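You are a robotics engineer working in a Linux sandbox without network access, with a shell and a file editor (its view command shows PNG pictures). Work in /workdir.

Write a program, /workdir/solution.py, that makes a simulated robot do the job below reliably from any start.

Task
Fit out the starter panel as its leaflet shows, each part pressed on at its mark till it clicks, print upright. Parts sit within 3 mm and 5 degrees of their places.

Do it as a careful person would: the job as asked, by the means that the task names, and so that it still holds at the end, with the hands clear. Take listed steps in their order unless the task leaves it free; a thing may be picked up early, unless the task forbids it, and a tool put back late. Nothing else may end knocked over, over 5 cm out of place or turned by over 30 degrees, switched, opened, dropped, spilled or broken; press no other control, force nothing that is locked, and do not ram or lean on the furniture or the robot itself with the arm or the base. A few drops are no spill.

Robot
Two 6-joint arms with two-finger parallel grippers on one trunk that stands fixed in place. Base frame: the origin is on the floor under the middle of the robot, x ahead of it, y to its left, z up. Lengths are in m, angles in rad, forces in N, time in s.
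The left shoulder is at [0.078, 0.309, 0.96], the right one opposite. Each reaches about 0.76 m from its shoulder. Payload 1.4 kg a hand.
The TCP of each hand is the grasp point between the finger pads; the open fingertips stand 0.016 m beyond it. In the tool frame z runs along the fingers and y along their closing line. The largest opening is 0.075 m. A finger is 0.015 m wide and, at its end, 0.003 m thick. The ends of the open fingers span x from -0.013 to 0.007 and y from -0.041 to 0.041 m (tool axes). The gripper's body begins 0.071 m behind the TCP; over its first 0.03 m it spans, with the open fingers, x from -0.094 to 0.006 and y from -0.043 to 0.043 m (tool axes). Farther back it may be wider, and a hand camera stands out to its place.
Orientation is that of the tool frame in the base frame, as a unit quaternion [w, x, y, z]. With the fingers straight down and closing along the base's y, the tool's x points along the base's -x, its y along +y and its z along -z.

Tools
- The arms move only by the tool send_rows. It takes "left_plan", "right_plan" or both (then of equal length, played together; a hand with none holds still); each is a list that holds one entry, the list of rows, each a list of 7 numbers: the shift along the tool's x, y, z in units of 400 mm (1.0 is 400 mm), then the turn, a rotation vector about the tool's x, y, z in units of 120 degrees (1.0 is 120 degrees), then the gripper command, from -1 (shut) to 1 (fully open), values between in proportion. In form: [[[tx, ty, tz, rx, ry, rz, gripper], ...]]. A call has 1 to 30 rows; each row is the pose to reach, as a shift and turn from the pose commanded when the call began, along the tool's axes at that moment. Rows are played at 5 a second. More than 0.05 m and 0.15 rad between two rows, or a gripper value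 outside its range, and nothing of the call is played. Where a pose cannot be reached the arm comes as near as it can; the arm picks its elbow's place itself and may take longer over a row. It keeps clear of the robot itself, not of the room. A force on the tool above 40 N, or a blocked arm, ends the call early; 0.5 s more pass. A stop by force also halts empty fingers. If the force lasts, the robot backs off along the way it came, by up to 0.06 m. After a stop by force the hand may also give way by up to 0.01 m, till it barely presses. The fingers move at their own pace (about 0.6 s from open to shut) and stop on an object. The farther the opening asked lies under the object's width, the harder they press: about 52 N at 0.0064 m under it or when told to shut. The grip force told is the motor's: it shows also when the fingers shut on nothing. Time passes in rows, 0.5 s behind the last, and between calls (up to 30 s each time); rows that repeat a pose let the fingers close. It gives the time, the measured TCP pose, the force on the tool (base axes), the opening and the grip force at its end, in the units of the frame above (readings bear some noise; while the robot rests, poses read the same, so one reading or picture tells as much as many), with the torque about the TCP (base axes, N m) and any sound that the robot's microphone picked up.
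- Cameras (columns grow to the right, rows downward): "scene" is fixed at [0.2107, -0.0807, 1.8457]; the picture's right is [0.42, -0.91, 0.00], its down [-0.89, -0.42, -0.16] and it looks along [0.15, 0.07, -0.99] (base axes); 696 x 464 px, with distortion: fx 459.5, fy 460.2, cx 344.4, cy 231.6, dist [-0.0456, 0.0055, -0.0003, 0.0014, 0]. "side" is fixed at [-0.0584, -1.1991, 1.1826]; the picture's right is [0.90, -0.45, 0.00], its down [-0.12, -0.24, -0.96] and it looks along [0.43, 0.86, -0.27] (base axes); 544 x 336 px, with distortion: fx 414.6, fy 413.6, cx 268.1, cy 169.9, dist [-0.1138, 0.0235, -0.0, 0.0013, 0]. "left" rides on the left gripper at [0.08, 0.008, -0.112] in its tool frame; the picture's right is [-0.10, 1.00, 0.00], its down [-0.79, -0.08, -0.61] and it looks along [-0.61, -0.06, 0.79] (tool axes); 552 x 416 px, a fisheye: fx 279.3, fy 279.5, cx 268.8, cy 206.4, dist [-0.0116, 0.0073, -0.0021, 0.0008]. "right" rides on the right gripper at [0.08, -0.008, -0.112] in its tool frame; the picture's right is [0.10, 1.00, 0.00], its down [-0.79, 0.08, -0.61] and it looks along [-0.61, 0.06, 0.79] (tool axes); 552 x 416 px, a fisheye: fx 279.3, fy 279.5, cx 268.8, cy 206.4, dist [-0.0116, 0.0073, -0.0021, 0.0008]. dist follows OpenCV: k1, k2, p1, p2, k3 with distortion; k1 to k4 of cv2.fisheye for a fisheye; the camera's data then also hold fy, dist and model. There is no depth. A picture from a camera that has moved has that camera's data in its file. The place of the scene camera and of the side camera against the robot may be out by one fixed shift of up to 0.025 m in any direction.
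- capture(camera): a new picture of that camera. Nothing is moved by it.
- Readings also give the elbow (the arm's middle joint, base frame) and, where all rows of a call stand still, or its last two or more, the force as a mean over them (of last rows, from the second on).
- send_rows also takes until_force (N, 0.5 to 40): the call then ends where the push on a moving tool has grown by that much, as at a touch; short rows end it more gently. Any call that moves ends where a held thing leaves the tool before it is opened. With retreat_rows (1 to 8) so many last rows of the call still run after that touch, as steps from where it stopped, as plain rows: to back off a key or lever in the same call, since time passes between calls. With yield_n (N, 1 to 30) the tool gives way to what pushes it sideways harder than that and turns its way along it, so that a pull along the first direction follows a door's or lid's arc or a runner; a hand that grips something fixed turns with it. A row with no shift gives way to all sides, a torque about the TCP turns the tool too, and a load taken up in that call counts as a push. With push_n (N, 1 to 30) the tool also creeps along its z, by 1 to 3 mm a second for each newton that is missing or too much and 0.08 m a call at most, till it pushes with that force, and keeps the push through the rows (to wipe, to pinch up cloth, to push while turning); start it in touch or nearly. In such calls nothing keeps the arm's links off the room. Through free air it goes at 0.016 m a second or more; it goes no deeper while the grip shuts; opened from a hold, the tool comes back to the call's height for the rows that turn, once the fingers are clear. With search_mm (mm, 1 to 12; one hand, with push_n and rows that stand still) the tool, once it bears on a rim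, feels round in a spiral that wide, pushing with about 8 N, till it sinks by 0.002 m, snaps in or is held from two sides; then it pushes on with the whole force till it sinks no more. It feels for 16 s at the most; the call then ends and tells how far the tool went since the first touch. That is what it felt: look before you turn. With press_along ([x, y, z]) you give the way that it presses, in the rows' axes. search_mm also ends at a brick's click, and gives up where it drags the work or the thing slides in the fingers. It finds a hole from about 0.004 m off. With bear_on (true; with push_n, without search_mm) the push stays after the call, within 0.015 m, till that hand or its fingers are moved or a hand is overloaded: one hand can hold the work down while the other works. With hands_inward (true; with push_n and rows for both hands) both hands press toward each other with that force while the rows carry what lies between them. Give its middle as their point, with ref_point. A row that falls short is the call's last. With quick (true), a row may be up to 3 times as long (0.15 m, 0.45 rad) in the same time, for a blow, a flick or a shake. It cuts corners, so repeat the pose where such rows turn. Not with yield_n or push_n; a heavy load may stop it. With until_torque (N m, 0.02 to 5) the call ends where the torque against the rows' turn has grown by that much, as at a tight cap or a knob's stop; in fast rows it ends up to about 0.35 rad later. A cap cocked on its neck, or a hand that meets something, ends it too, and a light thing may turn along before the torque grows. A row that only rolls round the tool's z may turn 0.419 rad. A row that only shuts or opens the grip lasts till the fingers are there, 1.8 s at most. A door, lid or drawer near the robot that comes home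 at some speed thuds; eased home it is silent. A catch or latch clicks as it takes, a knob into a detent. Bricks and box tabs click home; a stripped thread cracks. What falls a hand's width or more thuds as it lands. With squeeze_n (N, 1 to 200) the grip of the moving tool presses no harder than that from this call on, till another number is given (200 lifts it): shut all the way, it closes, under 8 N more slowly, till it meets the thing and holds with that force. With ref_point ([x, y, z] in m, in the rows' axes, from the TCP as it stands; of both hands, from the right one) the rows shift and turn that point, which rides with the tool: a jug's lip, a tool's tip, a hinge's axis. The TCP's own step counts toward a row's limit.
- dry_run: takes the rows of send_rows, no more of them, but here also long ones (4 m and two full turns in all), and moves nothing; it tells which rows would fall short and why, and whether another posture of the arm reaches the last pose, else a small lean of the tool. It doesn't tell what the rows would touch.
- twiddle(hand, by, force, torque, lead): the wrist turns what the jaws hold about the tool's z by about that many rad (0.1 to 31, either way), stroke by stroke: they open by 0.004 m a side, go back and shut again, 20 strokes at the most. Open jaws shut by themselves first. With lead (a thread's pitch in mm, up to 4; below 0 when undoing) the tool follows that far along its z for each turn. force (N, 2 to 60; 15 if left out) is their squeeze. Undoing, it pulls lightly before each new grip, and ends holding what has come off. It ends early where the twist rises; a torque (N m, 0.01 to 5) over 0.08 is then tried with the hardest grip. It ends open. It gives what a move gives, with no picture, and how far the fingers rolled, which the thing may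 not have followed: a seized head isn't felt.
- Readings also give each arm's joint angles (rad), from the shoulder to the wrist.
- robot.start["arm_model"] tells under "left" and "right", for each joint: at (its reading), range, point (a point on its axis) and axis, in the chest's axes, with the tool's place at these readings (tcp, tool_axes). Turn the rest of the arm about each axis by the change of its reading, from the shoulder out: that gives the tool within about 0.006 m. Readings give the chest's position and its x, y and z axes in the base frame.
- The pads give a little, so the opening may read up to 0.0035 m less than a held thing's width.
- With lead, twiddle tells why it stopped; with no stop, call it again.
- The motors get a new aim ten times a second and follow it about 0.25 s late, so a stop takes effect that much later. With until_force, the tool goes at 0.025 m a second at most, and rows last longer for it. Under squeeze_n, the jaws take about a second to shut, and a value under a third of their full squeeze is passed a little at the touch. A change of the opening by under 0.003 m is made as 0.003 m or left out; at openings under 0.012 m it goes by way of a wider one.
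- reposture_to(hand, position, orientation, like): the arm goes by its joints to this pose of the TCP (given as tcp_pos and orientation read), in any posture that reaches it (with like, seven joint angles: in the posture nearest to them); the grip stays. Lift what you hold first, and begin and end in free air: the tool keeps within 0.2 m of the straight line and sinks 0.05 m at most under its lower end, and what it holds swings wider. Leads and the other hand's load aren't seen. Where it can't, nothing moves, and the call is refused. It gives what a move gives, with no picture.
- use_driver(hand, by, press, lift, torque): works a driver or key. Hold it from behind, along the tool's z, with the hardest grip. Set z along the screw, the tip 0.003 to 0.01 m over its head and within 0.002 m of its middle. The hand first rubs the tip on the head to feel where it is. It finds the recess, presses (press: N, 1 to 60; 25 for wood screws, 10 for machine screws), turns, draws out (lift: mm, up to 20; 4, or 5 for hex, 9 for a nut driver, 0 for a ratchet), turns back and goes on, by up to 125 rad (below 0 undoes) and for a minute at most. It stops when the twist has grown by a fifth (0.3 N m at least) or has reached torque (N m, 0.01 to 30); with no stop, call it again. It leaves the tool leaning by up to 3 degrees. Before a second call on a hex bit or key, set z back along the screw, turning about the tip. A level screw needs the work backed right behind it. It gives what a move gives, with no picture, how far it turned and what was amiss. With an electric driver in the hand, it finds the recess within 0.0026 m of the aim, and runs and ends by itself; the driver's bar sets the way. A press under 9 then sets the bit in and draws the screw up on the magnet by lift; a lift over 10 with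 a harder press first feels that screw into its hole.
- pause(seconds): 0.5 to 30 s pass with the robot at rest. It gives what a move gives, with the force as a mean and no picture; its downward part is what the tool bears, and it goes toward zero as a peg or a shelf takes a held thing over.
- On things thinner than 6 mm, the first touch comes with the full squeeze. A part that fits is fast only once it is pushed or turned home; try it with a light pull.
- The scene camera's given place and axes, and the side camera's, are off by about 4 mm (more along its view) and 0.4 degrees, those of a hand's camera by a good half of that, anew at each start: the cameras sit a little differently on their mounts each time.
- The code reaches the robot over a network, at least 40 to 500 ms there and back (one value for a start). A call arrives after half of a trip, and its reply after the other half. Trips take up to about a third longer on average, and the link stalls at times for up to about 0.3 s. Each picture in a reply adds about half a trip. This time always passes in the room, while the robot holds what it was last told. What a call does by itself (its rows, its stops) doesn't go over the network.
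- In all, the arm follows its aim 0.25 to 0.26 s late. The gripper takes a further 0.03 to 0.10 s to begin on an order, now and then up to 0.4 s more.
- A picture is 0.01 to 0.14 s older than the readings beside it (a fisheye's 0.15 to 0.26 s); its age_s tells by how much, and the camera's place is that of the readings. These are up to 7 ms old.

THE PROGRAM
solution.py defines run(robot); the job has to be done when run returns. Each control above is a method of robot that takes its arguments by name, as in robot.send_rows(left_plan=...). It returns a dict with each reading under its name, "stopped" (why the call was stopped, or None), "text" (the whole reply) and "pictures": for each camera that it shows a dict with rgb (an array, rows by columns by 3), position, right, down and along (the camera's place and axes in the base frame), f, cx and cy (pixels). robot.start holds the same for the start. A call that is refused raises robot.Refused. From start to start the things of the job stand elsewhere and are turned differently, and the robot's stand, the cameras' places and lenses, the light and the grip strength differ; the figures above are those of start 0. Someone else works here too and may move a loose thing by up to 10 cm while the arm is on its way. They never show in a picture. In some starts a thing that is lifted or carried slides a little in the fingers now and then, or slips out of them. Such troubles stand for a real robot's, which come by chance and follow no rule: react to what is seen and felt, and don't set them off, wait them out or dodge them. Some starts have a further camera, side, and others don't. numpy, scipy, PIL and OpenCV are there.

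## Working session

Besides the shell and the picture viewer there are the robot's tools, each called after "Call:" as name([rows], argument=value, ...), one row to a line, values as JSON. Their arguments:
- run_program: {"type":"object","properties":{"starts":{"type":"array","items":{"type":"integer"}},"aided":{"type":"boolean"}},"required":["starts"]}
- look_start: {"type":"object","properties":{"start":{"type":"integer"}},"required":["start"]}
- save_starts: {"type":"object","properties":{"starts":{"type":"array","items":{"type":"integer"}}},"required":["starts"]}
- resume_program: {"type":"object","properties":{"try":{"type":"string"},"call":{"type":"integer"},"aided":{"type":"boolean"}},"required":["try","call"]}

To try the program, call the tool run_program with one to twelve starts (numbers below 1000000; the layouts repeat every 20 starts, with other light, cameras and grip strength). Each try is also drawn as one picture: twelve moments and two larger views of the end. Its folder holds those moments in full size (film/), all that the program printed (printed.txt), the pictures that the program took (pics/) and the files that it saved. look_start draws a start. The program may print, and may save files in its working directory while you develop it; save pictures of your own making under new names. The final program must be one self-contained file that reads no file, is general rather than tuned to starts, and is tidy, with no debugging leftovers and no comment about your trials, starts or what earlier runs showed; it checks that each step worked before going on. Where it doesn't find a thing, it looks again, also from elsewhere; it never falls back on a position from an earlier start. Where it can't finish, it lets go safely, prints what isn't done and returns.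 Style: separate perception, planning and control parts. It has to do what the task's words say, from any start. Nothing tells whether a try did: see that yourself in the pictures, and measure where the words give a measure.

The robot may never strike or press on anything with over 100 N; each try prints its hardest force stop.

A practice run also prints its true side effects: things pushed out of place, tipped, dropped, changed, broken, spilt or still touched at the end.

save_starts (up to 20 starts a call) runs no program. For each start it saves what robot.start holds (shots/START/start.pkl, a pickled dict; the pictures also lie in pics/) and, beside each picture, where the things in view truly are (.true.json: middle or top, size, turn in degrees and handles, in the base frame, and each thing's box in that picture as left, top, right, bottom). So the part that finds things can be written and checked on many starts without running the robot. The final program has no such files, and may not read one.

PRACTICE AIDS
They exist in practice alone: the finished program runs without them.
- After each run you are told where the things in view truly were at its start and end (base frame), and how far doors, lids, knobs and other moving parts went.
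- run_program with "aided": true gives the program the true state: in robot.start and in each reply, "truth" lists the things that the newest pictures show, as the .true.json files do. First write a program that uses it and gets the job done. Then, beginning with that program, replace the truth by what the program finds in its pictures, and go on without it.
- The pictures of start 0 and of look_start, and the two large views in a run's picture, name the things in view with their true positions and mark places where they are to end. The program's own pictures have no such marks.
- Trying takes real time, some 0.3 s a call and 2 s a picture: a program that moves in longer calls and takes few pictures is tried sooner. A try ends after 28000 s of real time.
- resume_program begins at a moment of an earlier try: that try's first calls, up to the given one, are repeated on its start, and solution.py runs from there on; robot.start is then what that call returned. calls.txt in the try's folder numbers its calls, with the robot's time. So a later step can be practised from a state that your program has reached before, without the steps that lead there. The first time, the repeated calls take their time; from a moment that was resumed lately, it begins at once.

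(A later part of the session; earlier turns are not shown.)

View /workdir/tmp/a.png

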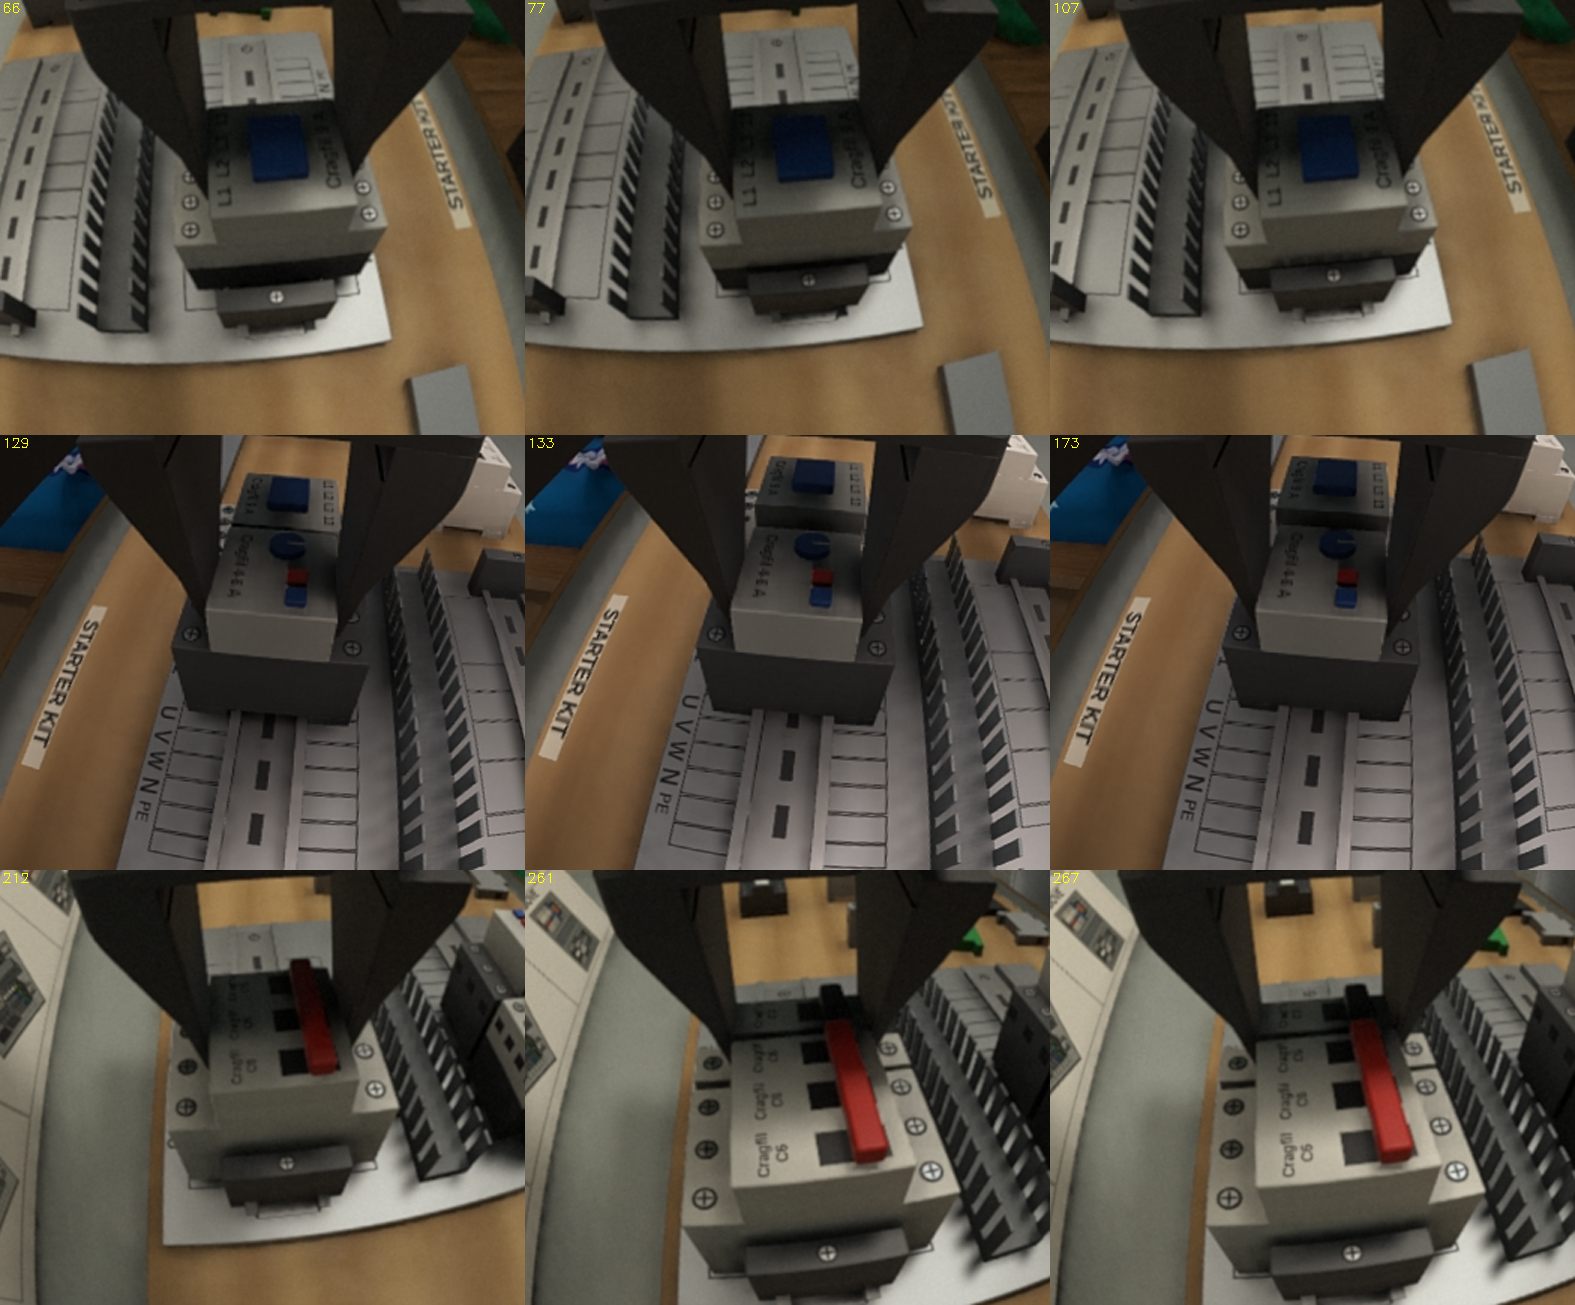

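```bash
cd /workdir && ls -la . src dev && wc -l src/* dev/*.py && cat src/a_geometry.py src/b_shapes.py
```

```text
.:
total 108
drwxr-xr-x 11 agent agent  4096 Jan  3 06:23 .
drwxr-xr-x 22 root  root   4096 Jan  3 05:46 ..
drwx------  3 agent agent  4096 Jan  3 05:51 .config
drwxr-xr-x  2 agent agent  4096 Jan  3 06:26 __pycache__
drwxr-xr-x  2 agent agent  4096 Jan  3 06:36 dev
drwxr-xr-x  2 agent agent  4096 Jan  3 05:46 pics
drwxr-xr-x 15 agent agent  4096 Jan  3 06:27 runs
drwxr-xr-x 22 agent agent  4096 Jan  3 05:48 shots
-rw-r--r--  1 agent agent 64218 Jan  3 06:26 solution.py
drwxr-xr-x  2 agent agent  4096 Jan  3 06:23 src
drwxr-xr-x  3 agent agent  4096 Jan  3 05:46 start0
drwxr-xr-x  2 agent agent  4096 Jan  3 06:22 tmp

dev:
total 120
drwxr-xr-x  2 agent agent  4096 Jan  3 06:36 .
drwxr-xr-x 11 agent agent  4096 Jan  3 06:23 ..
-rw-r--r--  1 agent agent  4904 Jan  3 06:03 base0.py
-rwxr-xr-x  1 agent agent    57 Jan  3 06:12 build.sh
-rw-r--r--  1 agent agent  1182 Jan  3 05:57 data.py
-rw-r--r--  1 agent agent   771 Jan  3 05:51 e1.py
-rw-r--r--  1 agent agent  1673 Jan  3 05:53 e2.py
-rw-r--r--  1 agent agent  3184 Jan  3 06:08 e3.py
-rw-r--r--  1 agent agent 52430 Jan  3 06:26 lib.py
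-rw-r--r--  1 agent agent   206 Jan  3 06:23 mk.sh
-rw-r--r--  1 agent agent   810 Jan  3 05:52 mont.py
-rw-r--r--  1 agent agent   278 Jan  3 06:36 show.py
-rw-r--r--  1 agent agent   945 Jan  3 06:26 x0.py
-rw-r--r--  1 agent agent  7854 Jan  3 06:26 x1.py
-rw-r--r--  1 agent agent  1358 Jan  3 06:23 x2.py
-rw-r--r--  1 agent agent  2939 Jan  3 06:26 x3.py

src:
total 76
drwxr-xr-x  2 agent agent  4096 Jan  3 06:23 .
drwxr-xr-x 11 agent agent  4096 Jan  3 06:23 ..
-rw-r--r--  1 agent agent  1309 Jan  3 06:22 a_geometry.py
-rw-r--r--  1 agent agent  6539 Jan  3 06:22 b_shapes.py
-rw-r--r--  1 agent agent  6069 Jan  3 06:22 c_kit.py
-rw-r--r--  1 agent agent  6229 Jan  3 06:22 d_robot.py
-rw-r--r--  1 agent agent 11656 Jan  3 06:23 e_vision.py
-rw-r--r--  1 agent agent  7657 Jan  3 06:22 f_calibration.py
-rw-r--r--  1 agent agent  8590 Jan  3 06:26 h_planning.py
-rw-r--r--  1 agent agent  4381 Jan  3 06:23 k_arm.py
    61 src/a_geometry.py
   132 src/b_shapes.py
   116 src/c_kit.py
   125 src/d_robot.py
   221 src/e_vision.py
   144 src/f_calibration.py
   165 src/h_planning.py
    94 src/k_arm.py
    88 dev/base0.py
    20 dev/data.py
    14 dev/e1.py
    36 dev/e2.py
    58 dev/e3.py
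  1058 dev/lib.py
    16 dev/mont.py
     4 dev/show.py
    20 dev/x0.py
    95 dev/x1.py
    23 dev/x2.py
    42 dev/x3.py
  2532 total
import itertools

import cv2
import numpy as np
from scipy.spatial.transform import Rotation

MM = 0.001
HANDS = ("left", "right")
X, Y, Z = np.eye(3)


# =============================================================================
# Geometry.  Poses are 4 x 4 matrices; a twist is (shift, rotation vector).
# =============================================================================

def turn(vector):
    return cv2.Rodrigues(np.asarray(vector, float))[0]


def about(axis, degrees):
    return turn(np.asarray(axis) * np.radians(degrees))


def rotvec(R):
    return Rotation.from_matrix(R).as_rotvec()


def pose(R=np.eye(3), p=(0, 0, 0)):
    T = np.eye(4)
    T[:3, :3], T[:3, 3] = R, p
    return T


def shift(p):
    return pose(p=p)


def inverse(T):
    return pose(T[:3, :3].T, -T[:3, :3].T @ T[:3, 3])


def apply(T, points):
    return np.asarray(points) @ T[:3, :3].T + T[:3, 3]


def from_twist(twist):
    return pose(turn(twist[3:]), twist[:3])


def to_twist(T):
    return np.r_[T[:3, 3], rotvec(T[:3, :3])]


def apart(A, B):
    """Distance (m) and angle (degrees) between two poses."""
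    twist = to_twist(inverse(A) @ B)
    return np.linalg.norm(twist[:3]), np.degrees(np.linalg.norm(twist[3:]))


def unit(v):
    return v / (np.linalg.norm(v, axis=-1, keepdims=True) + 1e-12)


# =============================================================================
# Models.  Things are unions of coloured boxes, given in millimetres.
# =============================================================================

PAINTS = {
    "wood": (165, 121, 72), "table": (124, 124, 112), "steel": (160, 155, 152), "duct": (100, 100, 102),
    "white": (200, 188, 170), "light": (180, 172, 160), "grey": (135, 127, 120), "slate": (85, 82, 82),
    "black": (48, 45, 45), "ink": (35, 33, 32), "navy": (42, 88, 140), "blue": (42, 75, 150),
    "green": (48, 130, 55), "orange": (205, 100, 30), "red": (175, 45, 38), "yellow": (205, 175, 50),
    "paper": (225, 210, 190), "unknown": (110, 105, 100),
}
PAINT = {name: index for index, name in enumerate(PAINTS)}
PAINT_RGB = np.array(list(PAINTS.values()), float)
CORNER_SIGNS = np.array(list(itertools.product((0, 1), repeat=3)))


def box(paint, x, y, z):
    """A box from three spans; a single number is a width centred on zero."""
    spans = [(-s / 2, s / 2) if np.isscalar(s) else sorted(s) for s in (x, y, z)]
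    return PAINT[paint], np.array(spans, float).T * MM


def around(middle, width):
    return middle - width / 2, middle + width / 2


class Shape:
    """Solid boxes, flush patches of other paint on them, and thin printed lines."""

    def __init__(self, solids, patches=(), lines=(), spacing=3 * MM):
        boxes = list(solids) + list(patches)
        self.solids = len(solids)
        self.paint = np.array([b[0] for b in boxes])
        proud = 2e-7 * np.arange(len(boxes))[:, None]
        self.lo = np.array([b[1][0] for b in boxes]) - proud
        self.hi = np.array([b[1][1] for b in boxes]) + proud
        self.low, self.high = self.lo.min(0), self.hi.max(0)
        self.middle, self.size = (self.low + self.high) / 2, self.high - self.low
        self.radius = np.linalg.norm(self.size) / 2
        self.corners = np.vstack([np.where(CORNER_SIGNS, hi, lo)
                                  for lo, hi in zip(self.lo[:self.solids], self.hi[:self.solids])])
        self._sample_edges(lines, spacing)

    def paint_at(self, points):
        """The paint at each point, -1 in the air."""
        found = np.full(len(points), -1)
        for paint, lo, hi in zip(self.paint, self.lo, self.hi):
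            found[((points > lo) & (points < hi)).all(1)] = paint
        return found

    def _sample_edges(self, lines, spacing):
        points, axes = [], []
        for (lo, hi), axis in itertools.product(zip(self.lo, self.hi), range(3)):
            count = int(round((hi[axis] - lo[axis]) / spacing))
            for signs in CORNER_SIGNS[CORNER_SIGNS[:, axis] == 0]:
                along = np.tile(np.where(signs, hi, lo), (count, 1))
                along[:, axis] += (np.arange(count) + 0.5) / max(count, 1) * (hi[axis] - lo[axis])
                points.append(along)
                axes += [axis] * count
        points, axes = np.vstack(points), np.array(axes)
        u, v = (0.1 * MM * np.eye(3)[(axes + k) % 3] for k in (1, 2))
        a, b, c, d = (self.paint_at(points + offset) for offset in (u + v, u - v, -u - v, v - u))
        exposed = np.min([a, b, c, d], 0) < 0
        seam = ((a == b) & (c == d)) | ((a == d) & (b == c))
        keep = np.flatnonzero(exposed & ~seam & (np.max([a, b, c, d], 0) != PAINT["unknown"]))
        keep = keep[np.sort(np.unique((points[keep] / (0.3 * MM)).round(), axis=0, return_index=True)[1])]
        points, tangents = [points[keep]], [np.eye(3)[axes[keep]]]
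        for start, end in np.reshape(lines, (-1, 2, 3)) * MM:
            count = int(round(np.linalg.norm(end - start) / spacing))
            points.append(start + (np.arange(count)[:, None] + 0.5) / count * (end - start))
            tangents.append(np.tile(unit(end - start), (count, 1)))
        self.edge_points, self.edge_tangents = np.vstack(points), np.vstack(tangents)
        self.edge_printed = np.arange(len(self.edge_points)) >= len(keep)

    def cast(self, origin, rays, solids_only=False):
        """First hit of each ray: its distance in ray lengths (inf for none) and the box."""
        count = self.solids if solids_only else len(self.lo)
        origin = np.broadcast_to(origin, rays.shape).astype(np.float32)
        slope = (1 / np.where(rays == 0, 1e-12, rays)).astype(np.float32)
        lo, hi = self.lo[:count].astype(np.float32), self.hi[:count].astype(np.float32)
        enter, leave = np.float32(0), np.float32(np.inf)
        for k in range(3):
            a = (lo[:, k, None] - origin[:, k]) * slope[:, k]
            b = (hi[:, k, None] - origin[:, k]) * slope[:, k]
            enter, leave = np.maximum(enter, np.minimum(a, b)), np.minimum(leave, np.maximum(a, b))
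        enter[enter >= leave] = np.inf
        return enter.min(0), enter.argmin(0)

    def distance(self, points):
        """Signed distance of points (any leading dimensions) from the solid."""
        nearest = np.inf
        x, y, z = np.moveaxis(points, -1, 0)
        for lo, hi in zip(self.lo[:self.solids], self.hi[:self.solids]):
            a, b, c = (np.abs(v - (p + q) / 2) - (q - p) / 2 for v, p, q in zip((x, y, z), lo, hi))
            outside = np.sqrt(np.maximum(a, 0) ** 2 + np.maximum(b, 0) ** 2 + np.maximum(c, 0) ** 2)
            nearest = np.minimum(nearest, outside + np.minimum(np.maximum(np.maximum(a, b), c), 0))
        return nearest


class Body:
    """A shape at a pose in the world."""

    def __init__(self, shape, T):
        self.shape, self.T = shape, T

    @property
    def middle(self):
        return apply(self.T, self.shape.middle)

    @property
    def corners(self):
        return apply(self.T, self.shape.corners)

    def distance(self, points):
        return self.shape.distance(apply(inverse(self.T), points))


def cast(bodies, origin, rays, solids_only=False):
    """First hit of unit rays from one origin: distance, paint and index of the body (-1 for none)."""
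    depth = np.full(len(rays), np.inf)
    paint, owner = np.full((2, len(rays)), -1)
    for index, body in enumerate(bodies):
        to_middle = body.middle - origin
        near = np.flatnonzero(to_middle @ to_middle - (rays @ to_middle) ** 2 < body.shape.radius ** 2)
        if len(near):
            hit, which = body.shape.cast(apply(inverse(body.T), origin), rays[near] @ body.T[:3, :3], solids_only)
            first = hit < depth[near]
            near = near[first]
            depth[near], paint[near], owner[near] = hit[first], body.shape.paint[which[first]], index
    return depth, paint, owner
```

```bash
cd /workdir && cat src/c_kit.py src/d_robot.py
```

```text
# =============================================================================
# The kit.  The world frame is the panel's: the origin in the middle of the plate's
# face, x to the right along the rails, y towards the leaflet, z up.  A part's frame
# is the same when it sits upright, with the origin under its middle.
# =============================================================================

RAIL_Y, RAIL_SEAT = 72, 1
BOARD_Z, TABLE_Z = -4 * MM, -13 * MM
SIDES = (-1, 1)


class Kind:
    """A kind of part; a symmetric one is the same when turned half round about its z."""

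    def __init__(self, name, solids, patches=(), symmetric=True):
        self.name, self.shape, self.symmetric = name, Shape(solids, patches), symmetric


def rail_body(paint, width, length, height):
    """A housing on two feet that straddle the rail."""
    return [box(paint, width, length, (6.5, height))] + [
        box(paint, width, (side * 18, side * length / 2), (0, 6.5)) for side in SIDES]


def wire_holes(places, length, height, size):
    return [box("ink", around(x, size), (side * length / 2, side * (length / 2 - 1)), around(height, size))
            for x in places for side in SIDES]


def breaker(name, poles, toggle):
    width = 17.65 * len(poles)
    return Kind(name,
                rail_body("white", width, 80, 46) + [
                    box("white", width, 44.6, (46, 67.2)), box(toggle, width - 5.3, (-14.6, -7.1), (67.2, 73.7))],
                wire_holes(poles, 80, 34.5, 7.5) + [box("slate", around(x, 9.5), (-16.5, 1), (66, 67.2)) for x in poles],
                symmetric=False)


def terminal(paint, label):
    return Kind(paint + " terminal", rail_body(paint, 11.9, 50, 36) + [box(paint, 11.9, 17.8, (36, 42.3))],
                [box(label, 10, 12.6, (41, 42.3))])


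WIDE_BREAKER = breaker("wide breaker", (-17.7, 0, 17.7), "red")
NARROW_BREAKER = breaker("narrow breaker", (0,), "black")
TIMER = Kind("timer",
             rail_body("navy", 21.8, 80, 46) + [
                 box("navy", 21.8, 44.6, (46, 67.2)), box("white", 13, around(7.5, 13), (67.2, 70.5))],
             wire_holes((-5, 5), 80, 36, 6), symmetric=False)
CONTACTOR = Kind("contactor",
                 rail_body("black", 44.8, 76, 29.9) + [
                     box("light", 44.8, 76, (29.9, 53.9)), box("light", 44.8, 45.9, (53.9, 74)),
                     box("blue", 24, 17.5, (74, 78.8))],
                 wire_holes((-16.6, -5.5, 5.5, 16.6), 76, 43, 6), symmetric=False)
OVERLOAD = Kind("overload relay",
                rail_body("slate", 44.8, 72, 47.7) + [
                    box("light", 44.8, 42, (47.7, 70)), box("blue", around(-11, 12), around(3, 12), (70, 72.8)),
                    box("red", around(6.7, 7), around(7.6, 7), (70, 72.8)),
                    box("blue", around(15.4, 7), around(7.6, 7), (70, 72.8))],
                symmetric=False)
SOCKET = Kind("relay socket", rail_body("black", 26.9, 58, 19.8) + [box("black", 26.9, 32, (19.8, 29.9))])
CONTACT_BLOCK = Kind("contact block", [box("black", 43.9, 46, (0, 23.8)), box("black", 43.9, 19.8, (23.8, 32.3))],
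                     [box("white", 35, 12.7, (31, 32.3))])
RELAY = Kind("orange relay", [box("orange", 20.7, 27, (9.9, 41)), box("black", 20.7, 27, (6.2, 9.9))] + [
    box("unknown", around(side * 6.2, 1), 20, (0, 6.2)) for side in SIDES])
GREY_TERMINAL, BLUE_TERMINAL = terminal("grey", "white"), terminal("blue", "white")
GREEN_TERMINAL = terminal("green", "yellow")
END_STOP = Kind("end stop", rail_body("black", 9.5, 48, 32.4))
COVER = Kind("duct cover", [box("duct", 190, 29, (5.5, 7))] + [
    box("duct", 190, (side * 13.1, side * 14.5), (0, 5.5)) for side in SIDES])


def seat(x, y, z=RAIL_SEAT):
    return shift(np.array([x, y, z]) * MM)


# The leaflet's parts in its order, each with its place on the panel.
STEPS = [
    (WIDE_BREAKER, seat(-57.8, RAIL_Y)),
    (NARROW_BREAKER, seat(-22.0, RAIL_Y)), (NARROW_BREAKER, seat(-3.8, RAIL_Y)),
    (TIMER, seat(16.7, RAIL_Y)), (SOCKET, seat(41.8, RAIL_Y)), (END_STOP, seat(60.7, RAIL_Y)),
    (CONTACTOR, seat(-61.8, -RAIL_Y)), (OVERLOAD, seat(-16.2, -RAIL_Y)),
    (GREY_TERMINAL, seat(12.9, -RAIL_Y)), (GREY_TERMINAL, seat(25.5, -RAIL_Y)), (GREY_TERMINAL, seat(38.1, -RAIL_Y)),
    (BLUE_TERMINAL, seat(50.7, -RAIL_Y)), (GREEN_TERMINAL, seat(63.3, -RAIL_Y)), (END_STOP, seat(74.6, -RAIL_Y)),
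    (CONTACT_BLOCK, seat(-61.8, -RAIL_Y, RAIL_SEAT + 74)), (RELAY, seat(41.8, RAIL_Y, RAIL_SEAT + 23.8)),
    (COVER, seat(0, 0, 23.5)),
]

MARKS = {1: (-84.1, -31.1, -13.0, 5.3, 28.0, 55.6, 65.6), -1: (-84.0, -38.9, 6.7, 19.4, 31.9, 44.5, 57.2, 69.6, 79.7)}


def panel_shape():
    """The plate with its printed marks, two rails with their fixed stops, and the toothed duct."""
    solids = [box("steel", 219, 251.2, (-4, 0)), box("slate", 190, 24.6, (0, 1.5))]
    patches, lines = [], []
    for side in SIDES:
        y, marks = side * RAIL_Y, MARKS[side]
        solids += [box("steel", 200, around(y, 26.4), (0, 0.9)), box("black", (-94.4, -84.8), around(y, 47.5), (1, 33.2)),
                   box("slate", 190, (side * 11, side * 12.3), (0, 9)),
                   box("unknown", 190, (side * 11, side * 12.3), (9, 29))]
        patches += [box("ink", around(-62.1 + 25 * k, 13.7), around(y, 5), (0.5, 0.9)) for k in range(6)]
        for edge in SIDES:
            solids += [box("steel", 200, (y + edge * 12.4, y + edge * 13.2), (0, 6.3)),
                       box("steel", 200, (y + edge * 12.4, y + edge * 17.3), (6.3, 7.3))]
            lines += [((marks[0], y + edge * 41.7, 0), (marks[-1], y + edge * 41.7, 0))]
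            lines += [((x, y + edge * 20, 0), (x, y + edge * 40, 0)) for x in marks]
    return Shape(solids, patches, lines, spacing=5 * MM)


PANEL = Body(panel_shape(), pose())
BOARD = Body(Shape([box("wood", 727, (-192.5, 128), (-13, -4))], spacing=12 * MM), pose())
TABLE = Body(Shape([box("table", 3000, 3000, (-60, -13))], spacing=1), pose())
LEAFLET = Body(Shape([box("paper", (-135, 310), (0, 60), (0, 310))], spacing=20 * MM),
               pose(about(X, -30), (0, 0.172, TABLE_Z)))


# =============================================================================
# The robot's kinematics and hull, in its own base frame.  All take batches.
# =============================================================================

JOINT_LOW = np.array([-2.583, -1.536, 0.5, -1.536, 0.035, -2.059])
JOINT_HIGH = np.array([3.019, 2.059, 2.9, 1.536, 3.107, 2.059])
PARKED = np.array([-0.6, 0.05, 1.6, 1.3, 1.57, 0.0])
FULL_GAP = 0.075
SHOULDER_BEAM = Shape([box("black", (-80, 160), 900, (830, 885))], spacing=1)


def spin(axis, angles):
    """Rotations about the x (0), y (1) or z (2) axis."""
    R = np.zeros(np.shape(angles) + (3, 3))
    a, b = (axis + 1) % 3, (axis + 2) % 3
    R[..., axis, axis] = 1
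    R[..., a, a] = R[..., b, b] = np.cos(angles)
    R[..., b, a] = np.sin(angles)
    R[..., a, b] = -R[..., b, a]
    return R


class Kinematics:
    """A yaw joint, three pitch joints, a side swing and a roll."""

    OFFSET, UPPER_ARM, FOREARM, FOREARM_BEND, WRIST = 0.02, 0.264, 0.25224, 0.24017, 0.074
    TCP = np.array([0.044, 0, 0.1664])

    def __init__(self, hand):
        self.sign = 1 if hand == "right" else -1
        self.foot = np.array([0.06, -0.3 * self.sign, 0.96])

    def chain(self, q):
        """The tool's pose, and a point on the axis and the axis of each joint."""
        q = np.moveaxis(np.asarray(q, float), -1, 0)
        yaw = spin(2, self.sign * q[0])
        shoulder = self.foot + self.OFFSET * yaw[..., 0]
        elbow = shoulder + self.UPPER_ARM * (yaw @ spin(1, q[1]))[..., 2]
        wrist = elbow + self.FOREARM * (yaw @ spin(1, q[1] + q[2] - self.FOREARM_BEND))[..., 2]
        pitched = yaw @ spin(1, q[1] + q[2] + q[3])
        swing = wrist + self.WRIST * pitched[..., 2]
        R = pitched @ spin(0, self.sign * (q[4] - np.pi / 2)) @ spin(2, self.sign * q[5])
        T = np.zeros(R.shape[:-2] + (4, 4))
        T[..., :3, :3], T[..., :3, 3], T[..., 3, 3] = R, swing + R @ self.TCP, 1
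        points = np.stack([self.foot + 0 * shoulder, shoulder, elbow, wrist, swing, swing], -2)
        axes = np.stack([self.sign * yaw[..., 2]] + [yaw[..., 1]] * 3
                        + [self.sign * pitched[..., 0], self.sign * R[..., 2]], -2)
        return T, points, axes

    def forward(self, q):
        return self.chain(q)[0]

    def backward(self, T):
        """Joint angles for tool poses; they lie outside the joints' ranges where a pose is out of reach."""
        R = T[..., :3, :3]
        x, y, z = np.moveaxis(T[..., :3, 3] - R @ self.TCP - self.foot, -1, 0)
        yaw = np.arctan2(y, x)
        R = spin(2, -yaw) @ R
        pitch = np.arctan2(R[..., 0, 2], R[..., 2, 2]) % (2 * np.pi)
        swing = np.arcsin(np.clip(-R[..., 1, 2], -1, 1))
        roll = np.arctan2(R[..., 1, 0], R[..., 1, 1])
        out, up = np.hypot(x, y) - self.OFFSET - self.WRIST * np.sin(pitch), z - self.WRIST * np.cos(pitch)
        a, b = self.UPPER_ARM, self.FOREARM
        bend = np.arccos(np.clip((out ** 2 + up ** 2 - a ** 2 - b ** 2) / (2 * a * b), -1, 1))
        lean = np.arctan2(out, up) - np.arctan2(b * np.sin(bend), a + b * np.cos(bend))
        elbow = bend + self.FOREARM_BEND
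        return np.stack([self.sign * yaw, lean, elbow, pitch - lean - elbow,
                         np.pi / 2 + self.sign * swing, self.sign * roll], -1)

    def jacobian(self, q, point):
        """Velocity of a point (given in the tool frame) and the tool's spin, for each joint."""
        T, points, axes = self.chain(q)
        lever = (T[..., :3, :3] @ point + T[..., :3, 3])[..., None, :] - points
        return np.swapaxes(np.concatenate([np.cross(axes, lever), axes], -1), -1, -2)

    def weight_torques(self, q):
        """Roughly the torque (N m) that the arm's own weight puts on each joint."""
        T, points, axes = self.chain(q)
        hand = T[..., :3, :3] @ (-0.044, 0, -0.09) + T[..., :3, 3]
        torques = 0
        for place, weight, joints in ((hand, 10, 6), (points[..., 3, :], 13, 3), (points[..., 2, :], 12, 2)):
            torques = torques - weight * np.cross(axes, place[..., None, :] - points)[..., 2] * (np.arange(6) < joints)
        return torques

    def link_spheres(self, q):
        """Centres and radii of spheres round the wrist and the forearm."""
        _, points, axes = self.chain(q)
        elbow, wrist, swing = (points[..., k, :] for k in (2, 3, 4))
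        centres = [swing - 0.04 * self.sign * axes[..., 4, :], wrist, 0.75 * wrist + 0.25 * elbow, (wrist + elbow) / 2]
        return np.stack(centres, -2), np.array([0.04, 0.045, 0.045, 0.045])


def joint_slack(q):
    """How far (rad) the joints are from the nearest end of their ranges."""
    return np.minimum(q - JOINT_LOW, JOINT_HIGH - q).min(-1)


# A finger in sections, from its tip up: tool z, its span in tool x and its thickness (mm).
FINGER_SECTIONS = np.array([(16, -5, 6, 3), (-11, -31, 6, 6.4), (-32, -52, 6, 15.5), (-46, -94, 6, 22), (-64, -94, 6, 24)])


def finger_corners(side, gap):
    """The corners of each stretch of one finger, in the tool frame."""
    rings = np.array([[(x, side * (gap / MM / 2 + y), z) for x in (back, front) for y in (0, thickness)]
                      for z, back, front, thickness in FINGER_SECTIONS]) * MM
    return [np.vstack(pair) for pair in zip(rings, rings[1:])]


def hand_spheres():
    """Spheres that fill the shut hand: centres, radii, and the finger (-1, 1, or 0 for none) each moves with."""
    spheres = [(x, y, -74, 13, 0) for x in (-83, -57, -31, -5) for y in (-33, -11, 11, 33)]
    spheres += [(-44, 0, z, 34, 0) for z in (-110, -138, -166)] + [(84, 0, -117, 22, 0), (35, 0, -112, 10, 0)]
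    for z in (14.5, 9, 2, -6, -15, -26, -38, -53):
        back, front, thickness = (np.interp(-z, -FINGER_SECTIONS[:, 0], FINGER_SECTIONS[:, k]) for k in (1, 2, 3))
        radius = thickness / 2
        count = int(np.ceil((front - back - thickness) / max(7, 1.3 * radius))) + 1
        spheres += [(x, side * radius, z, radius, side)
                    for x in np.linspace(back + 1.4 * radius, front - radius, count) for side in SIDES]
    spheres = np.array(spheres, float)
    return spheres[:, :3] * MM, spheres[:, 3] * MM, spheres[:, 4]


HAND_CENTRES, HAND_RADII, HAND_SIDES = hand_spheres()
```

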